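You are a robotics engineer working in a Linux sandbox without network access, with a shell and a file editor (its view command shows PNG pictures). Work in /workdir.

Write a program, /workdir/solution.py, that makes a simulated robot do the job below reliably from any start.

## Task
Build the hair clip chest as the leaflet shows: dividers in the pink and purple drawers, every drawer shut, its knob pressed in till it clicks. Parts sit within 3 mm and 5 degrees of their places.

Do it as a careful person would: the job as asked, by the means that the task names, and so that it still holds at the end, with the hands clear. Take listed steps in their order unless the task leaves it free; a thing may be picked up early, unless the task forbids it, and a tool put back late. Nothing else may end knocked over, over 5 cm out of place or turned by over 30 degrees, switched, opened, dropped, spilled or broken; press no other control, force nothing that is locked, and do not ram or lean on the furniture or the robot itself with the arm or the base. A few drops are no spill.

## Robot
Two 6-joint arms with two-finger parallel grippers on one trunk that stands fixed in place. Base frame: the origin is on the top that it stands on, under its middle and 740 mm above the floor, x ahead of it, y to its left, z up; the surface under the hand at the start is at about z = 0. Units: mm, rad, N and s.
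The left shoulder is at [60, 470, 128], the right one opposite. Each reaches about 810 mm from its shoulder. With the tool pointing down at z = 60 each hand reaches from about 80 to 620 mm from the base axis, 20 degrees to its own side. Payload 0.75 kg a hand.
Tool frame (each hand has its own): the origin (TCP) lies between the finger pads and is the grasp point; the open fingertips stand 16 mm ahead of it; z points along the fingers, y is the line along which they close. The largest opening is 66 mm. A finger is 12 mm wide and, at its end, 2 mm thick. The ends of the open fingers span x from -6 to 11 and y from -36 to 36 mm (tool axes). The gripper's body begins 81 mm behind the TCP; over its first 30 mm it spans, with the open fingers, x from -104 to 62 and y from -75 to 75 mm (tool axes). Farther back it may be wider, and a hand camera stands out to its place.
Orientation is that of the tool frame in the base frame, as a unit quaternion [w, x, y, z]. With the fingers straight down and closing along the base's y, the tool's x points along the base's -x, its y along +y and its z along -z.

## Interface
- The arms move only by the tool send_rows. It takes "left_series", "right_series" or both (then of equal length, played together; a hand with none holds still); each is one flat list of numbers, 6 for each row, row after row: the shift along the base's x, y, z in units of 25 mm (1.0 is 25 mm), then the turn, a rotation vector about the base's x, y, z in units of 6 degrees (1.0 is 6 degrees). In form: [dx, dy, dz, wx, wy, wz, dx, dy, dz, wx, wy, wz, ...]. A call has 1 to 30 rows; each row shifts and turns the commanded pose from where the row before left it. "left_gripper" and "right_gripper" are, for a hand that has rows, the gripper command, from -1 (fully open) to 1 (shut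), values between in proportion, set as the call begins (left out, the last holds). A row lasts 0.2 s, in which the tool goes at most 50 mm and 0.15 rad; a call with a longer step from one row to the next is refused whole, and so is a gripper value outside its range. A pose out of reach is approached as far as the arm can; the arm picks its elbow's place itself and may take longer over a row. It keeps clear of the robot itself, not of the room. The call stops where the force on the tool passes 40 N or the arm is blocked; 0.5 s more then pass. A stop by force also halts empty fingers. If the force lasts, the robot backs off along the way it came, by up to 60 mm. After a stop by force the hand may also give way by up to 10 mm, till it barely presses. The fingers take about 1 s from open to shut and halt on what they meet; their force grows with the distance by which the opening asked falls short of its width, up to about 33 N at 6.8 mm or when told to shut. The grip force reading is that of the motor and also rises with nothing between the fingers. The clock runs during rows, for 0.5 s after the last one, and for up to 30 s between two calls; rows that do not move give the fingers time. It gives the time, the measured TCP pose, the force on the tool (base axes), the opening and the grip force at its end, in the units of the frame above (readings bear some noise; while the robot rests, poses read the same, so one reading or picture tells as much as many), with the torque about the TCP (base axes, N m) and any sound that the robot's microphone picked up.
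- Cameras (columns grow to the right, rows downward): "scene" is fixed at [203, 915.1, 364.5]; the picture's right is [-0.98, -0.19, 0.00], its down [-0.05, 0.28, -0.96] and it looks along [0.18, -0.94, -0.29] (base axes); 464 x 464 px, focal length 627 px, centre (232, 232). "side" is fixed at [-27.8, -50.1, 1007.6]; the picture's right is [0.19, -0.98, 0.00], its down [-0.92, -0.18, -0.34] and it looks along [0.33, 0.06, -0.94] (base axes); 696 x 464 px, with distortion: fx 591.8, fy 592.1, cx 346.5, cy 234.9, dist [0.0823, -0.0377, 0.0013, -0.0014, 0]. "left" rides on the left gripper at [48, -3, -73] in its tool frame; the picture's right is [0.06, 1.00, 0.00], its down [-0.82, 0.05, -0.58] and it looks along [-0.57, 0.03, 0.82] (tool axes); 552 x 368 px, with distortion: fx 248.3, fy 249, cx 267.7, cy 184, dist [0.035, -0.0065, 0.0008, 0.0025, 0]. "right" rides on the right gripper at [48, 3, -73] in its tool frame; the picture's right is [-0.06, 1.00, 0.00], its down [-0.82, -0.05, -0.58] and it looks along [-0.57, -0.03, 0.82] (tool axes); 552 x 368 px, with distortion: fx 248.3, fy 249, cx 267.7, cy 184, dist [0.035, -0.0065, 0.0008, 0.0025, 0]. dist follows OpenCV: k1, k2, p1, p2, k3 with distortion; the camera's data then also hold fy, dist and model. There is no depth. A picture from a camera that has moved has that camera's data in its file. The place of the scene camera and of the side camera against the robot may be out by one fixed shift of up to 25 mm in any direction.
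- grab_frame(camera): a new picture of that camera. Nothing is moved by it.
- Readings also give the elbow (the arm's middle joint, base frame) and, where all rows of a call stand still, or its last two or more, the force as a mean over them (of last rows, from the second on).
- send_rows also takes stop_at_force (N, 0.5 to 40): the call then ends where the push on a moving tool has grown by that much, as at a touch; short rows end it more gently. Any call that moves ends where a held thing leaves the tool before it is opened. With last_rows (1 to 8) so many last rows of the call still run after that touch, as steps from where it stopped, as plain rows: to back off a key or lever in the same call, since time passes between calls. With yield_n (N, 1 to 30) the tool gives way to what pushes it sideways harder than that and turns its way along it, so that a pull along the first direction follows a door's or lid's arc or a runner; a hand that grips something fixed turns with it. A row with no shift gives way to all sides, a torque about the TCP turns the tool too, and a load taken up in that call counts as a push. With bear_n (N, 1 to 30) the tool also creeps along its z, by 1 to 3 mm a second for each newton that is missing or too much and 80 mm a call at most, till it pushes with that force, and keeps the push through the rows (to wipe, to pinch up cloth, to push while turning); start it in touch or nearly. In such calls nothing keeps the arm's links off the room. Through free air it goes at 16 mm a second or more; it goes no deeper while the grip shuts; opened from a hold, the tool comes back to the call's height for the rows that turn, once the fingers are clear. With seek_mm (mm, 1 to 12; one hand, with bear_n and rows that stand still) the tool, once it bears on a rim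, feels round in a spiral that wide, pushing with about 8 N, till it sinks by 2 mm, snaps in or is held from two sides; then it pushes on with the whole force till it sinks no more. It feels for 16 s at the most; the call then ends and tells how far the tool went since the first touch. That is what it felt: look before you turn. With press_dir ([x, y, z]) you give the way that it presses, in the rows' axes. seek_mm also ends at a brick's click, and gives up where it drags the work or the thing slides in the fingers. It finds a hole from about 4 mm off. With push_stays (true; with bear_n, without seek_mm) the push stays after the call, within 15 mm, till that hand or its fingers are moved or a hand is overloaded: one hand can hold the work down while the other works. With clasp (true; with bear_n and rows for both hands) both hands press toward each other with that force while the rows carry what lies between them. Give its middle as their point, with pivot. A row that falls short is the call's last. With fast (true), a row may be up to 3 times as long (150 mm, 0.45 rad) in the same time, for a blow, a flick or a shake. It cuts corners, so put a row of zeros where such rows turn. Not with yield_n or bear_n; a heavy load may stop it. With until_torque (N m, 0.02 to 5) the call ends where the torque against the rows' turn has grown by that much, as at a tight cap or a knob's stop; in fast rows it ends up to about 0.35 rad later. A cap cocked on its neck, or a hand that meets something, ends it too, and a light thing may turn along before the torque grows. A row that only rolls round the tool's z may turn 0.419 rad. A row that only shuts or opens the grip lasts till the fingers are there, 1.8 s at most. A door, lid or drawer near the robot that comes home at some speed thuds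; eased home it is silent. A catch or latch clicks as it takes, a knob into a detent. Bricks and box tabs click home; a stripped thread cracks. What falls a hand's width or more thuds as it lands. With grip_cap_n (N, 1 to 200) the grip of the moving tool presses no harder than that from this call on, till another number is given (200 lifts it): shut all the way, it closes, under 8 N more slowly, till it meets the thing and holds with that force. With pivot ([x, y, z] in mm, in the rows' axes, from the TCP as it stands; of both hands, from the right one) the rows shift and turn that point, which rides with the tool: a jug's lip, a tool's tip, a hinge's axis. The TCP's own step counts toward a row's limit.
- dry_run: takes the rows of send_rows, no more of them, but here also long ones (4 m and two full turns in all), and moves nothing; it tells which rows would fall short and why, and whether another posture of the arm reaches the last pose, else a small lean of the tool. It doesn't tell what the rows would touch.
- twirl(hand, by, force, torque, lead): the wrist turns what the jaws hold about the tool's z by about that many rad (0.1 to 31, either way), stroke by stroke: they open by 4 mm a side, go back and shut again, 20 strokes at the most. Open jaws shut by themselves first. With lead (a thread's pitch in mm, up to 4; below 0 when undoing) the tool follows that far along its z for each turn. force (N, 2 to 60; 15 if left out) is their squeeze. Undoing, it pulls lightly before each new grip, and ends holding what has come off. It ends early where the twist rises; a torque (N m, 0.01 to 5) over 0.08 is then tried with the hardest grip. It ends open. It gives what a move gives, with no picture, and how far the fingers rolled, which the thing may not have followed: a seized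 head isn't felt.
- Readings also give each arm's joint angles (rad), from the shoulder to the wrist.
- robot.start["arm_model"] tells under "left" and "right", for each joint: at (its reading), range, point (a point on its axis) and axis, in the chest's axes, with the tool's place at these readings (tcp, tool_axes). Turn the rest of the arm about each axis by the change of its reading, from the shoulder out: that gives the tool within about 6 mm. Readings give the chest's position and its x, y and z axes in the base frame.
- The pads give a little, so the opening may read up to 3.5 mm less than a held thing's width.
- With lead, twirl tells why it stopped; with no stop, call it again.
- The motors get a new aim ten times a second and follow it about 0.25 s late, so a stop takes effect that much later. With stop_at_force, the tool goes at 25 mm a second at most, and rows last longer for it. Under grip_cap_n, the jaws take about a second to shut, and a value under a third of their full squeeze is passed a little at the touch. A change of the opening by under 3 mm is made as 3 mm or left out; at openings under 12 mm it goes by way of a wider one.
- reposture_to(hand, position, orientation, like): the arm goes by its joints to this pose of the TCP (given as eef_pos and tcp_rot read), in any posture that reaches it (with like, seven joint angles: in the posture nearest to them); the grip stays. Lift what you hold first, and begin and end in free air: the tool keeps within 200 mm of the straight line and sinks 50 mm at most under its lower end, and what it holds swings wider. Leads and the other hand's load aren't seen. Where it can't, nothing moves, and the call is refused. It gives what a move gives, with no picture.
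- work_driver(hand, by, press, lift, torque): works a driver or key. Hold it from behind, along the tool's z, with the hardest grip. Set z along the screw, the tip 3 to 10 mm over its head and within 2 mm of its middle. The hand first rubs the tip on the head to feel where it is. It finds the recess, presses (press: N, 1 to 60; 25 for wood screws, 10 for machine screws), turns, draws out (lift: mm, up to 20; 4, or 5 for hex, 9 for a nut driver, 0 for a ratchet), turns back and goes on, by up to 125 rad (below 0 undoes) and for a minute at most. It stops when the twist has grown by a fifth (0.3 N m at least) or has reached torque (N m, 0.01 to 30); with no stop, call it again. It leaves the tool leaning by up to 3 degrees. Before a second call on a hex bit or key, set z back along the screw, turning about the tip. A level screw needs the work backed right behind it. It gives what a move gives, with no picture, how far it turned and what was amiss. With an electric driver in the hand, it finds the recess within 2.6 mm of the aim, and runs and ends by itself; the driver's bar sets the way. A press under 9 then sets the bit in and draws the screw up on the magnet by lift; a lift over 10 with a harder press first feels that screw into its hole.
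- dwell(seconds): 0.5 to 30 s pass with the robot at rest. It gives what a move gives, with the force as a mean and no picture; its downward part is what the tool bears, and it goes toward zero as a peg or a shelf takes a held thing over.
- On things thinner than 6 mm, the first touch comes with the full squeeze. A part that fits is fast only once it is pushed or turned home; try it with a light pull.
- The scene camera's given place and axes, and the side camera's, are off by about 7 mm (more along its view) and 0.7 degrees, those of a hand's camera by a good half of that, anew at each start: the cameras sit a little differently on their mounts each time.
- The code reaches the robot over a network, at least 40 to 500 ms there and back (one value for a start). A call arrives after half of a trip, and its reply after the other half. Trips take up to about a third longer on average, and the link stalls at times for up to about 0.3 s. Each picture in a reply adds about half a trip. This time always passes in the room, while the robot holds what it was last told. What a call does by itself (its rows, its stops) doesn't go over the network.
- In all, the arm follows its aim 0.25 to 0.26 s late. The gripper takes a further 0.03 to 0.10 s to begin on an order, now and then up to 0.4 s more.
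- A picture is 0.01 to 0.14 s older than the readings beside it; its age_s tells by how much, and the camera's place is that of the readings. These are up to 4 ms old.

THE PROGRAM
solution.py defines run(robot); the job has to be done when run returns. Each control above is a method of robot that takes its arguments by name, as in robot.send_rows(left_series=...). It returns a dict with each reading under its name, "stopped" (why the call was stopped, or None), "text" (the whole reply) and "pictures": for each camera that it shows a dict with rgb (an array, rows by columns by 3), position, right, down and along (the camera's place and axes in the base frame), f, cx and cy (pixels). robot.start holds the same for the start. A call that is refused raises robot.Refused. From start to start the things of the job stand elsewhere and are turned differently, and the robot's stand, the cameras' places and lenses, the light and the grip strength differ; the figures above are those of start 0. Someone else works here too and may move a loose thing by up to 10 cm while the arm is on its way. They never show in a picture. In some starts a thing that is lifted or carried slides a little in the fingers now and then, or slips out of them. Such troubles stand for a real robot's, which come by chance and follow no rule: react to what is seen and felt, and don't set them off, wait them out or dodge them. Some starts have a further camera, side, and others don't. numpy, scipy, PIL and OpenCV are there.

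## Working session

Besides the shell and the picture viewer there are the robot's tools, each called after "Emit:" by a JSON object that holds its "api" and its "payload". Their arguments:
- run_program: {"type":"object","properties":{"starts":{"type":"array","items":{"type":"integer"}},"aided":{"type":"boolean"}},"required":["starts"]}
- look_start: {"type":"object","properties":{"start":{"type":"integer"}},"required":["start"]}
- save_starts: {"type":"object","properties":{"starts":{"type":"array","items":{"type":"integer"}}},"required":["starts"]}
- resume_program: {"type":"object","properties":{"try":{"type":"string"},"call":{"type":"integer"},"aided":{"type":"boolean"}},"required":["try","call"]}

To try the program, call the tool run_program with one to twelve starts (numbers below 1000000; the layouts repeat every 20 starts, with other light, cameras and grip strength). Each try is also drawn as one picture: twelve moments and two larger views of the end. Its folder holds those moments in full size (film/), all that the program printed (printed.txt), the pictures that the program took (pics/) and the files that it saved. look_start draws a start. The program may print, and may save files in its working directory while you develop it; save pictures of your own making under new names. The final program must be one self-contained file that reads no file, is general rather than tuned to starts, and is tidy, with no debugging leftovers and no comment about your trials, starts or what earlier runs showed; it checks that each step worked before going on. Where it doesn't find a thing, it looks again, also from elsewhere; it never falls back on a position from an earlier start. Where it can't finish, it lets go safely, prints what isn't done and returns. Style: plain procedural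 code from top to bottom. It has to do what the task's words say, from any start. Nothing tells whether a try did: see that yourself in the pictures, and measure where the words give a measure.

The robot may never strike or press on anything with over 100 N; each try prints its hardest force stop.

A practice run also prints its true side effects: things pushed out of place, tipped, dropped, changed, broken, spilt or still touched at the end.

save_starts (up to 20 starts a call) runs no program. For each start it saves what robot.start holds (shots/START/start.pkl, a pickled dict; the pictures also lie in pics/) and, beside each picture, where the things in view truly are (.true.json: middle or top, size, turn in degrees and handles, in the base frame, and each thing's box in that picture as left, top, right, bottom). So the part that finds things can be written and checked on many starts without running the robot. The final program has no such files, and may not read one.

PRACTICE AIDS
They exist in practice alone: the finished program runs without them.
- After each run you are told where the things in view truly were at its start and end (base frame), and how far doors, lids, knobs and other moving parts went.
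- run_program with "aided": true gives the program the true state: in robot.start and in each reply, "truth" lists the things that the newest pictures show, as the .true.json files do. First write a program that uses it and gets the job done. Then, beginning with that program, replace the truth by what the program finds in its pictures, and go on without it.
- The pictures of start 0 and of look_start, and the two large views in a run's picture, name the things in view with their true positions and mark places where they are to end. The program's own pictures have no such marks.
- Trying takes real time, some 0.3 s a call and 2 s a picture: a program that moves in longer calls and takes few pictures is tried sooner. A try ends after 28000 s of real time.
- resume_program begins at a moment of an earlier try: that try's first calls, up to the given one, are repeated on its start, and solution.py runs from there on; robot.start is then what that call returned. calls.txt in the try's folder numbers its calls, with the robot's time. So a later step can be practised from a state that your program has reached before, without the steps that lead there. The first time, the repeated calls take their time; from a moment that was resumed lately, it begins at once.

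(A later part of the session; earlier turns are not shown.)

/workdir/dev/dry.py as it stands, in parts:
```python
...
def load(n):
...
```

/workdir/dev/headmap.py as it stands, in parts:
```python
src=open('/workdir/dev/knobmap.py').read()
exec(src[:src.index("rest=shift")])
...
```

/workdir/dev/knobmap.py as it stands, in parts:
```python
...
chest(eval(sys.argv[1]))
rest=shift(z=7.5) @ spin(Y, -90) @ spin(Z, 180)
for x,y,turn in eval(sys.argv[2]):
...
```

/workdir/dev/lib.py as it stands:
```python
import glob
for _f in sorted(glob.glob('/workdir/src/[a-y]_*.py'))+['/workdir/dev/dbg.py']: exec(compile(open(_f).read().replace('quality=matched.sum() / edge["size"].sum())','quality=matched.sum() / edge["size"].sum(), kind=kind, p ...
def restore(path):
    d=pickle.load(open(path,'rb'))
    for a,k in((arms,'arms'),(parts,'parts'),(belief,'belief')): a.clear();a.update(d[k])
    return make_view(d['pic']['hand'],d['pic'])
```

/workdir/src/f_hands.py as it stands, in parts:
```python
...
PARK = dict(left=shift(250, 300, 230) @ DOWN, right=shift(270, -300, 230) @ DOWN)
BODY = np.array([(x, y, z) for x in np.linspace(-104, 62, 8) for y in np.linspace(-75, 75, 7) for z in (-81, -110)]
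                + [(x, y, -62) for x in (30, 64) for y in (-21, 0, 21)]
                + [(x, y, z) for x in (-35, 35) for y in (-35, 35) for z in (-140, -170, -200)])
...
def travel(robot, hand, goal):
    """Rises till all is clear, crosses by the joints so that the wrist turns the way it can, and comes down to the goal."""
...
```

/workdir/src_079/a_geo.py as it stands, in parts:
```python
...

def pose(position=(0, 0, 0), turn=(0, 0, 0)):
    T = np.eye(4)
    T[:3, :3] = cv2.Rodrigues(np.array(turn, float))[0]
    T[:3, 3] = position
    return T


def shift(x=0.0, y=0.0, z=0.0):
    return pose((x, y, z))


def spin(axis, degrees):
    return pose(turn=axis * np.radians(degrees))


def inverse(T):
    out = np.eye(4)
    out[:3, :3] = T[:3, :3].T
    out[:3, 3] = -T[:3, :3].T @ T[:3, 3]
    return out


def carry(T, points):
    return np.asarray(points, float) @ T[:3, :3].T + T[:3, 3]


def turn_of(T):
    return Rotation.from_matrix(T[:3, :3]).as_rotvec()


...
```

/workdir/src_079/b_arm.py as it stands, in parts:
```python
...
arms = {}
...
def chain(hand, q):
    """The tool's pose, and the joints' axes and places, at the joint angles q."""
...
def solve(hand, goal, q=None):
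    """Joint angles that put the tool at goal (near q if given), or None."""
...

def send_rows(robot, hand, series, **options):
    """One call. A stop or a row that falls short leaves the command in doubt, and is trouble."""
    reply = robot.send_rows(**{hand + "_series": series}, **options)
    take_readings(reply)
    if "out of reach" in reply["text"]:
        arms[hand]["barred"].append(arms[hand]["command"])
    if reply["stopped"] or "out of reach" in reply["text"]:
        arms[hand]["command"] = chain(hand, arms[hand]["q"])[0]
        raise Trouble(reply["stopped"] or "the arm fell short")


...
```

View /workdir/v/a.jpg

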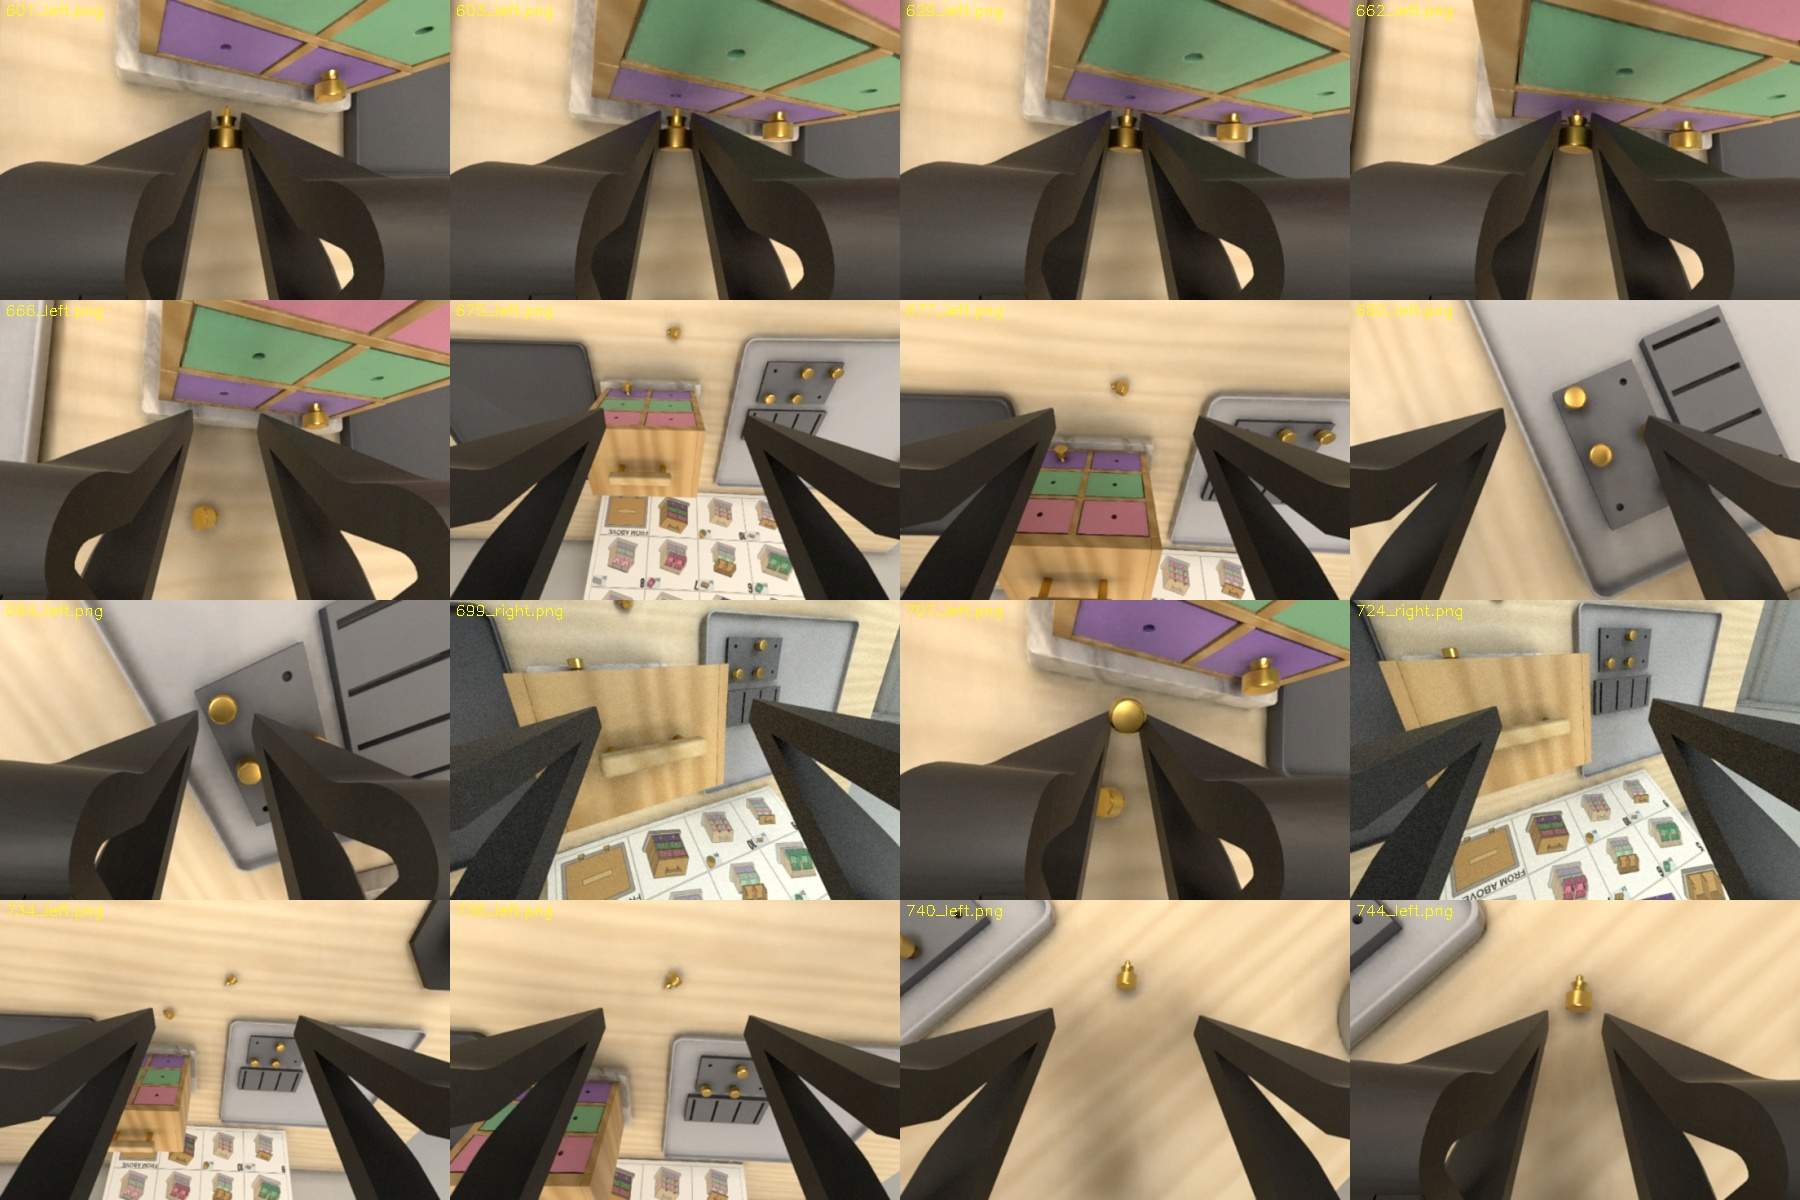

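View /workdir/v/b.jpg

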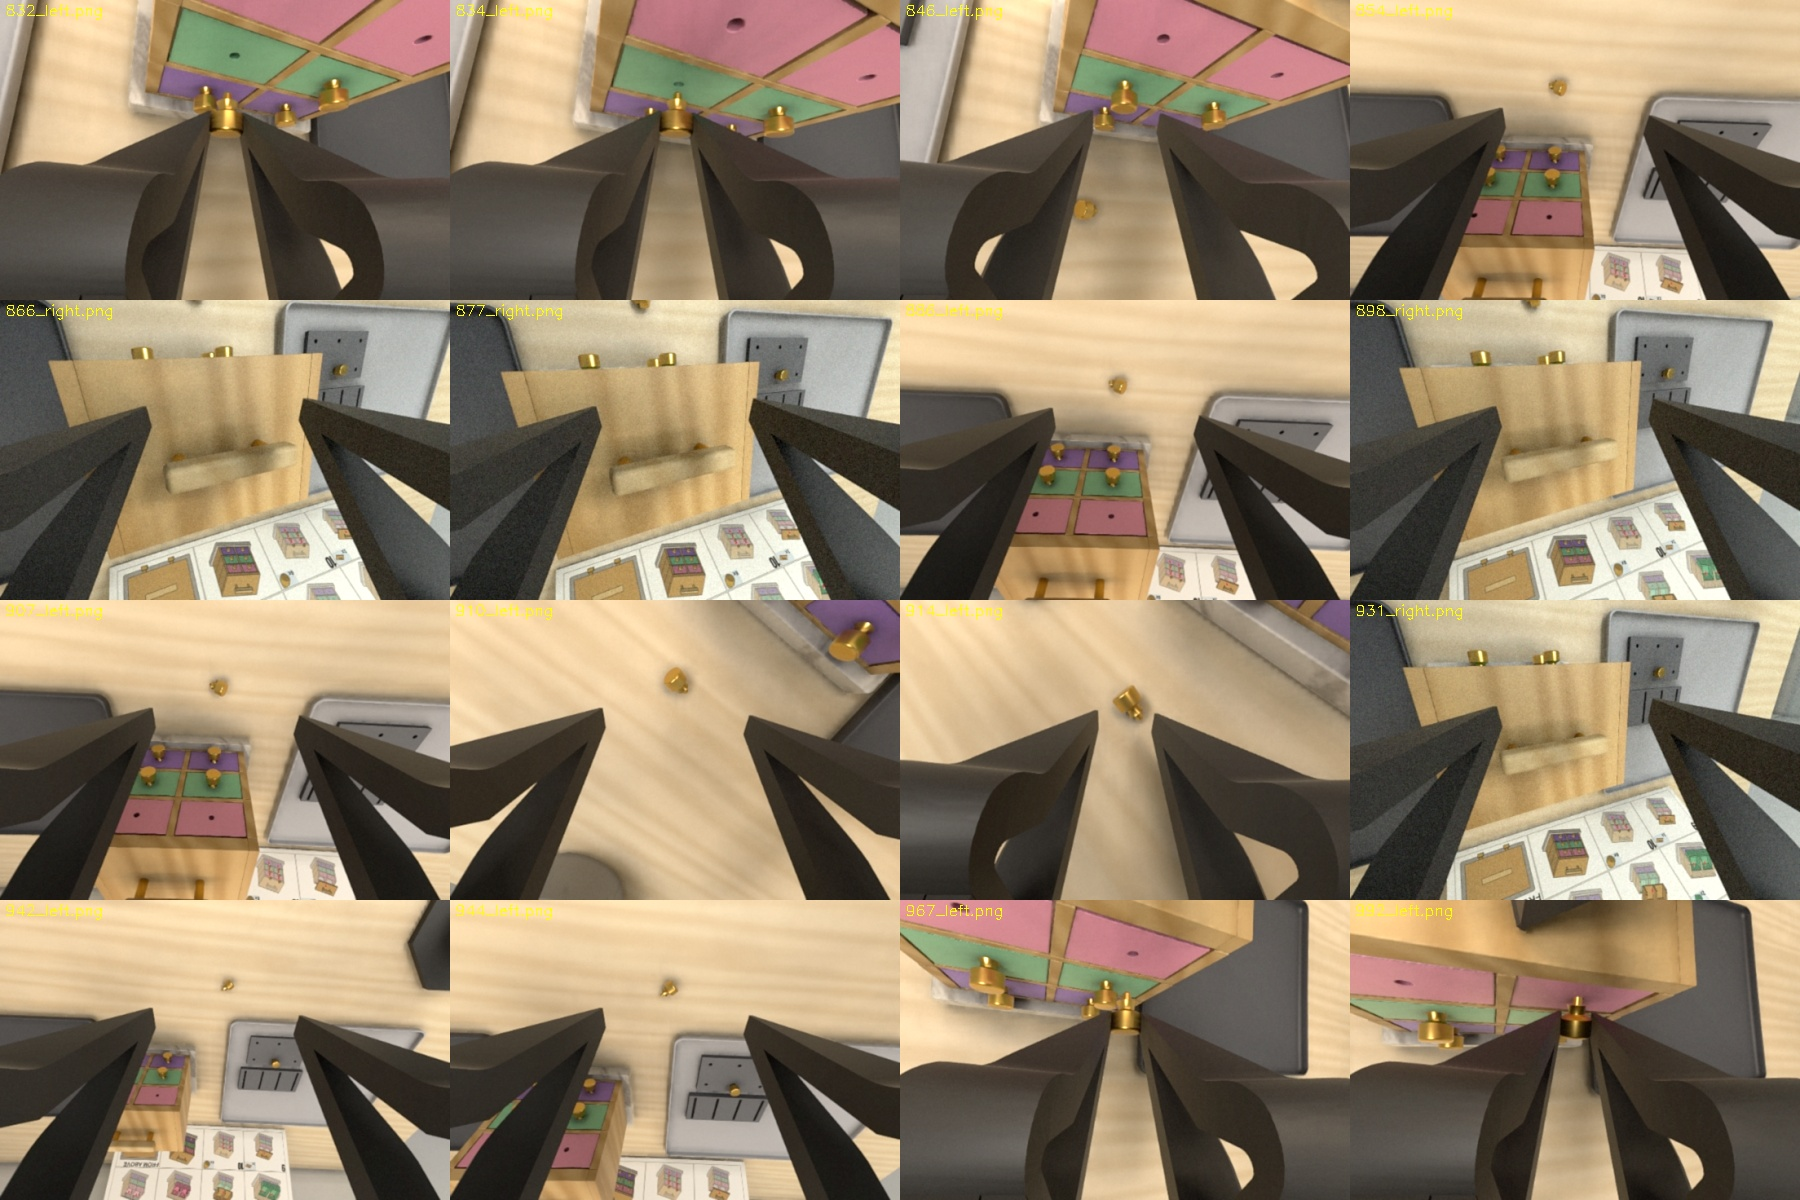

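```bash
cd /workdir; sed -n '640,662p' runs/079_start281/calls.txt | tr '\n' ';'; echo; sed -n '795,862p' runs/079_start281/calls.txt | sed 's/ s / /;s/send_rows/S/' | tr '\n' ';'; echo
cat > dev/k32.py <<'EOF'
import sys,json
sys.argv=['x','shift(348,0)@spin(Z,-90)']
src=open('/workdir/dev/knobmap.py').read()
exec(src[:src.index("rest=shift")])
def toolat(n,hand):
    j=json.load(open('runs/079_start281/pics/%d_%s.json'%(n,hand)));C=np.eye(4);C[:3,:3]=np.array([j['right'],j['down'],j['along']]).T;C[:3,3]=j['position']
    T=C@inverse(arms[hand]['mount']);return pose(T[:3,3],turn_of(T))
def drive(robot,hand,path,origin=None):
    for i,q in enumerate(path):
        T,_,p=chain(hand,q);P=carry(T,BODY)
        if i%2==0: print(i+1,q,T[:3,3].round(),T[:3,2],'elbow',p[2].round(),'wrist',p[4].round(),'body',P.min(0).round(),P.max(0).round())
    arms[hand]['q']=path[-1]
T=toolat(684,'left');print(T[:3]);T=shift(z=12)@T@shift(z=26-55)
arms['left']['q']=solve('left',T);travel(None,'left',PARK['left'])
for n in (910,914): print(toolat(n,'left')[:3],solve('left',toolat(n,'left')))
EOF
python3 dev/k32.py
```

```text
640 1223.2 s send_rows;641 1227.2 s send_rows;642 1227.3 s grab_frame;643 1229.9 s send_rows;644 1232.3 s send_rows;645 1234.6 s send_rows;646 1236.8 s send_rows;647 1243.5 s send_rows;648 1245.3 s send_rows;649 1247.7 s send_rows;650 1247.8 s grab_frame;651 1253.1 s send_rows;652 1254.7 s dwell;653 1261.4 s send_rows;654 1262.2 s reposture_to;655 1265.0 s send_rows;656 1267.0 s send_rows;657 1271.3 s send_rows;658 1275.3 s send_rows;659 1277.8 s send_rows;660 1279.0 s send_rows;661 1281.2 s send_rows;662 1287.9 s send_rows;
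795 1575.0 S;796 1576.6 S;797 1577.5 reposture_to;798 1579.1 S;799 1580.0 reposture_to;800 1586.6 S;801 1588.0 S;802 1590.5 S;803 1594.5 S;804 1594.6 grab_frame;805 1597.2 S;806 1598.8 S;807 1601.1 S;808 1603.5 S;809 1605.1 S;810 1606.0 reposture_to;811 1607.6 S;812 1608.4 reposture_to;813 1610.8 S;814 1613.5 S;815 1613.6 grab_frame;816 1616.2 S;817 1618.0 S;818 1620.3 S;819 1622.5 S;820 1625.2 S;821 1627.2 S;822 1631.7 S;823 1635.7 S;824 1635.8 grab_frame;825 1646.4 S;826 1647.6 S;827 1649.2 S;828 1650.1 reposture_to;829 1651.7 S;830 1652.5 reposture_to;831 1659.2 S;832 1660.4 S;833 1662.8 S;834 1666.8 S;835 1667.0 grab_frame;836 1669.6 S;837 1671.6 S;838 1674.0 S;839 1676.2 S;840 1678.9 S;841 1681.0 S;842 1685.4 S;843 1689.2 S;844 1689.4 grab_frame;845 1699.8 S;846 1701.1 S;847 1701.2 grab_frame;848 1701.5 grab_frame;849 1703.4 S;850 1706.9 S;851 1707.0 grab_frame;852 1709.8 S;853 1711.4 S;854 1712.8 S;855 1714.0 S;856 1715.7 dwell;857 1717.3 S;858 1718.1 reposture_to;859 1719.7 S;860 1720.6 reposture_to;861 1726.6 S;862 1729.1 S;
[[  0.47   0.87   0.13 265.7 ]
 [  0.85  -0.48   0.19 251.19]
 [  0.23   0.02  -0.97  55.1 ]]
1 [ 0.98 -0.03  2.09 -0.23  1.18 -1.  ] [262. 246.  95.] [ 0.13  0.19 -0.97] elbow [ 88. 428. 430.] wrist [236. 208. 290.] body [134. 100. 149.] [346. 320. 299.]
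3 [ 0.96 -0.05  2.07 -0.21  1.21 -0.87] [263. 249. 106.] [ 0.12  0.18 -0.98] elbow [ 85. 434. 431.] wrist [240. 213. 301.] body [147. 108. 159.] [344. 317. 310.]
5 [ 0.93 -0.09  2.05 -0.19  1.25 -0.68] [264. 254. 120.] [ 0.1   0.16 -0.98] elbow [ 80. 443. 432.] wrist [244. 221. 316.] body [169. 125. 175.] [337. 310. 325.]
7 [ 0.9  -0.13  2.03 -0.16  1.31 -0.45] [265. 260. 138.] [ 0.08  0.14 -0.99] elbow [ 73. 454. 433.] wrist [249. 232. 335.] body [172. 131. 197.] [350. 322. 343.]
9 [ 0.86 -0.17  2.01 -0.12  1.36 -0.2 ] [264. 268. 158.] [ 0.06  0.12 -0.99] elbow [ 64. 465. 434.] wrist [252. 245. 356.] body [163. 129. 220.] [374. 348. 363.]
11 [ 0.83 -0.22  1.98 -0.09  1.42  0.06] [262. 277. 178.] [ 0.04  0.09 -1.  ] elbow [ 55. 476. 434.] wrist [254. 259. 377.] body [161. 141. 239.] [386. 366. 382.]
13 [ 0.79 -0.27  1.96 -0.06  1.47  0.3 ] [259. 285. 197.] [ 0.02  0.06 -1.  ] elbow [ 45. 485. 433.] wrist [254. 273. 397.] body [166. 164. 258.] [384. 376. 399.]
15 [ 0.76 -0.3   1.94 -0.03  1.52  0.51] [255. 292. 213.] [ 0.01  0.03 -1.  ] elbow [ 36. 493. 432.] wrist [253. 286. 413.] body [175. 191. 275.] [373. 378. 415.]
17 [ 0.74 -0.33  1.92 -0.01  1.56  0.67] [251. 298. 226.] [ 0.    0.01 -1.  ] elbow [ 29. 498. 431.] wrist [251. 296. 425.] body [184. 215. 287.] [360. 376. 426.]
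19 [ 0.73 -0.34  1.92  0.    1.57  0.73] [250. 300. 230.] [ 0. -0. -1.] elbow [ 26. 500. 431.] wrist [250. 300. 430.] body [186. 225. 292.] [354. 375. 430.]
[[  0.81   0.5    0.32 195.74]
 [  0.47  -0.87   0.17  13.85]
 [  0.36   0.01  -0.93  86.43]] [ 1.42  0.55  1.3  -0.35  1.44 -1.12]
[[  0.66   0.65   0.38 202.9 ]
 [  0.39  -0.72   0.57   2.79]
 [  0.65  -0.23  -0.73  42.84]] [ 1.46  1.03  0.68 -0.51  2.   -1.12]
```

```bash
cd /workdir; sed -n '/^def fit_part/,$p' src/d_vis.py; grep -n '^def ' src/d_vis.py | tr '\n' ' '; grep -E '^== (8|9|10) ' runs/064_start172/out.txt; grep -h -B1 -A1 '  borne' runs/064_start17[2345]/out.txt | grep -E 'borne|pressed' | head -12 | tr '\n' ' '
```

```text
def fit_part(view, kind, guess, spread, blockers):
    return refine(view, kind, search(view, kind, guess, spread, blockers), guess, spread, blockers)
14:def project(view, points): 25:def rays(view, pixels): 31:def pixel_jacobian(view, T, points): 38:def sample(image, pixels, how=cv2.INTER_LINEAR): 43:def blur(image, sigma): 47:def chroma(rgb): 52:def balance_colours(hand, view): 66:def colour_mask(view, colour): 83:def finger_points(points, width): 89:def make_view(hand, picture): 103:def in_view(view, points): 112:def edge_offsets(image, pixels, normals, reach): 125:def find_mount(hand, picture, reply): 161:def skims_knob(eye, E): 169:def outline(view, kind, T, blockers): 213:def edge_maps(view, sigma): 227:def search(view, kind, T, spread, blockers): 258:def refine(view, kind, T, guess, spread, blockers): 294:def fit_part(view, kind, guess, spread, blockers): == 8 put_divider divider 4 at call 161 t=366 cpu=45
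== 9 seat_divider None at call 164 t=369 cpu=45
== 10 put_on tier 1 at call 195 t=424 cpu=47
  pressed [-0.05 -0.22 -3.96]   borne [-0.23 -0.73 -6.19]   pressed [ 0.    0.29 -4.08]   borne [ 0.05 -0.98 -6.69]   pressed [-0.2  -0.57 -1.  ]   borne [-1.66 -1.21 -6.49]   pressed [-0.33  0.28 -3.01]   borne [-0.74  0.02 -6.08]   pressed [ 0.17 -0.07 -2.  ]   borne [-0.36 -1.6  -6.5 ]   pressed [ 0.76 -0.09 -0.9 ]   borne [-1.52 -0.46 -6.51] 
```

```bash
cd /workdir; sed -n '169,292p' src/d_vis.py
```

```text
def outline(view, kind, T, blockers):
    """The edge samples that show of a part at T in the camera's axes; blockers are other parts there.

    A wooden face counts only where a strip of it, two pixels wide, shows along the edge.
    """
    eye, E, wooden = inverse(T)[:3, 3], shape(kind)["edges"], COLOUR[kind] == "wood"
    facing = np.stack([(unit(eye - E[:, :3]) * E[:, k:k + 3]).sum(1) for k in (3, 6)], 1)
    keep = facing.prod(1) < 0 if kind == "knob" else facing.max(1) > 0.05
    keep &= in_view(view, carry(T, E[:, :3]))
    keep[keep] = skims_knob(eye, E[keep]) if kind == "knob" else ~hidden(shape(kind)["boxes"], eye, E[keep, :3])
    for other, place in blockers:
        into, boxes = inverse(place) @ T, shape(other)["boxes"]
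        p, m, n = E[keep, :3], E[keep, 3:6], E[keep, 6:9]
        gone = hidden(boxes, inverse(place)[:3, 3], carry(into, p))
        if COLOUR[other] == COLOUR[kind]:
            gone |= inside(boxes, carry(into, p + 1.6 * m - n)) | inside(boxes, carry(into, p + 1.6 * n - m))
        elif kind in DRAWERS:
            gone |= inside(boxes, carry(into, p + (0, 1.5, 4)))
        elif wooden and other in DRAWERS:
            gone |= inside(boxes, carry(into, p + (0, 3, 2))) & (np.maximum(m, n)[:, 2] > 0.5)
        keep[keep] = ~gone
    E, facing = E[keep], facing[keep]
    if wooden:
        width = 2 * np.linalg.norm(eye - E[:, :3], axis=1, keepdims=True) / view["f"] / facing.clip(0.05)
        for k, (face, other_face) in enumerate(((E[:, 3:6], E[:, 6:9]), (E[:, 6:9], E[:, 3:6]))):
            strip = E[:, :3] - other_face * width[:, k:k + 1]
            shows = inside(shape(kind)["boxes"], strip - 0.3 * face)
            for other, place in blockers:
                shows &= ~hidden(shape(other)["boxes"], inverse(place)[:3, 3], carry(inverse(place) @ T, strip))
            facing[~shows, k] = np.minimum(facing[~shows, k], 0)
        E, facing = E[facing.max(1) > 0.05], facing[facing.max(1) > 0.05]
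    onto_face = -np.where(facing[:, :1] > facing[:, 1:], E[:, 6:9], E[:, 3:6])
    pixels, J = pixel_jacobian(view, T, E[:, :3])
    tangents = project(view, carry(T, E[:, :3] + 0.1 * unit(np.cross(E[:, 3:6], E[:, 6:9])))) - pixels
    normals = unit(tangents[:, ::-1] * (-1, 1))
    normals *= np.where((np.einsum("nij,nj->ni", J[..., :3], onto_face) * normals).sum(1) > 0, -1, 1)[:, None]
    # A drawer is brighter on top than on its shaded inner faces; lit says on which side of the edge the top lies.
    inner = (kind in DRAWERS) & (np.abs(E[:, :2]) < (26, 45)).all(1) & (E[:, 5] + E[:, 8] > 0.5)
    lit = inner * np.where(onto_face[:, 2] < -0.5, -1, 1)
    return dict(points=E[:, :3], pixels=pixels, normals=normals, J=J, rim=facing.min(1) < 0, line=E[:, 10].astype(int),
                lit=lit, size=np.minimum(np.linalg.norm(tangents, axis=1) * 10 * E[:, 9] / 6, 1),
                tinted=(E[:, 2] > PLINTH + 0.1) | (kind != "base"))


def edge_maps(view, sigma):
    """For each of eight directions, how near each pixel is to an edge across that direction."""
    if "edges" not in view:
        gx, gy = cv2.Sobel(view["smooth"], -1, 1, 0) / 8, cv2.Sobel(view["smooth"], -1, 0, 1) / 8
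        xx, xy, yy = (gx * gx).sum(2), (gx * gy).sum(2), (gy * gy).sum(2)
        across = [np.sqrt(np.abs(xx * c * c + 2 * xy * c * s + yy * s * s))
                  for c, s in ((np.cos(a), np.sin(a)) for a in np.arange(8) * np.pi / 8)]
        view["edges"] = [np.where(view["free"], np.clip((across[k] - 1.3 * across[(k + 4) % 8] - 0.6) / 4, 0, 1), 0.15)
                         for k in range(8)]
    if ("edges", sigma) not in view:
        view["edges", sigma] = np.vstack([blur(image, sigma) for image in view["edges"]])
    return view["edges", sigma]


def search(view, kind, T, spread, blockers):
    """Narrows a wide guess (T, with covariance spread) down by rounds of random tries."""
    rng = np.random.default_rng(0)
    height, width = view["free"].shape
    tint = np.where(view["free"], colour_mask(view, COLOUR[kind]), 0.5)
    for _ in range(9):
        edge = outline(view, kind, T, blockers)
        if len(edge["points"]) < 12:
            break
        some = rng.permutation(len(edge["points"]))[:140]
        pixels, normals, J, rim, tinted, lit = (edge[key][some]
                                                for key in ("pixels", "normals", "J", "rim", "tinted", "lit"))
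        scatter = np.sqrt(np.einsum("nij,jk,nik->", J, spread, J) / len(J) / 2)
        if scatter < 0.8:
            break
        sigma = 1.0 if scatter < 3 else 2.0 if scatter < 8 else 4.0
        tries = rng.standard_normal((1500, 6)) @ np.linalg.cholesky(spread).T
        at = np.clip(pixels + np.einsum("nij,kj->kni", J, tries), 0, (width - 1, height - 1))
        layer = np.round(np.arctan2(normals[:, 1], normals[:, 0]) / np.pi * 8) % 8 * height
        score = sample(edge_maps(view, sigma), at + np.c_[0 * layer, layer]).mean(1) * (1 + sigma / 2)
        soft = blur(tint, sigma)
        score += (sample(soft, at - normals * sigma) * tinted).mean(1)
        score -= (sample(soft, at + normals * (1 + 1.5 * sigma)) * rim * tinted).mean(1) * 0.7
        if lit.any():
            grey = blur(view["smooth"].mean(2), sigma)
            score += (np.tanh((sample(grey, at - normals * sigma) - sample(grey, at + normals * sigma)) / 8) * lit).mean(1)
        best = tries[np.argsort(-score)[:25]]
        T, spread = nudge(T, best[:8].mean(0)), np.cov(best.T) + 0.1 * spread
    return T


def refine(view, kind, T, guess, spread, blockers):
    """Draws the part's edges onto those of the picture. Returns the fit, or None if too little shows."""
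    tint, prior = colour_mask(view, COLOUR[kind]), np.linalg.inv(spread)
    image, inset = (60 * np.minimum(view["chroma"][..., :1], 0.85), 3) if kind == "knob" else (view["smooth"], 1.5)
    for reach in (3, 2.5, 2, 1.5, 1.5):
        edge = outline(view, kind, T, blockers)
        pixels, normals = edge["pixels"], edge["normals"]
        if len(pixels) < 12:
            return None
        fine, change = edge_offsets(image, pixels, normals, reach)
        coloured = sample(tint, pixels[:, None] + normals[:, None] * (fine[..., None] - inset))
        coloured = np.where(edge["tinted"][:, None] & (kind != "divider"), np.minimum(1.0, 0.1 + 2 * coloured), 1.0)
        if kind == "knob":
            coloured *= 1 - sample(tint, pixels[:, None] + normals[:, None] * (fine[..., None] + 2.5))
        within, beyond = (sample(view["smooth"], pixels[:, None] + normals[:, None] * (fine[..., None] + s)).sum(2)
                          for s in (-1, 1))
        merit = np.clip(change / 8 - 0.2, 0, 1) * coloured * ((within - beyond) * edge["lit"][:, None] >= 0)
        best = (merit * np.exp(-0.5 * (fine / (0.7 * reach)) ** 2)).argmax(1)[:, None]
        miss, merit = np.take_along_axis(fine, best, 1)[:, 0], np.take_along_axis(merit, best, 1)[:, 0]
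        A, step = np.einsum("ni,nij->nj", normals, edge["J"]), np.zeros(6)
        if kind == "knob":
            # Brass glints, so its colour gives the edge, and that lies a little off all round.
            share = 0.85 * merit / (merit.sum() + 1e-6)
            A, miss = 0.6 * (A - share @ A), 0.6 * (miss - share @ miss)
        noise = np.where(edge["tinted"], 0.35, 1.5)
        for _ in range(4):
            weight = merit * edge["size"] / (1 + ((miss - A @ step) / (0.25 * reach)) ** 2) / noise ** 2
            step = np.linalg.solve(A.T @ (A * weight[:, None]) + prior, A.T @ (weight * miss) + prior @ step_to(T, guess))
        T, miss = nudge(T, step), miss - A @ step
    matched = np.minimum(4 * merit, 1) * np.exp(-0.5 * (miss / 0.6) ** 2) * edge["size"]
    weight /= 1 + np.bincount(edge["line"], weight)[edge["line"]] * (A[:, :3] ** 2).sum(1) * LINE_ERROR ** 2
    U, strength, V = np.linalg.svd(A * np.sqrt(weight)[:, None], full_matrices=False)
    return dict(pose=T, rows=strength[:, None] * V, miss=U.T @ (np.sqrt(weight) * miss), support=matched.sum(),
                quality=matched.sum() / edge["size"].sum())
```

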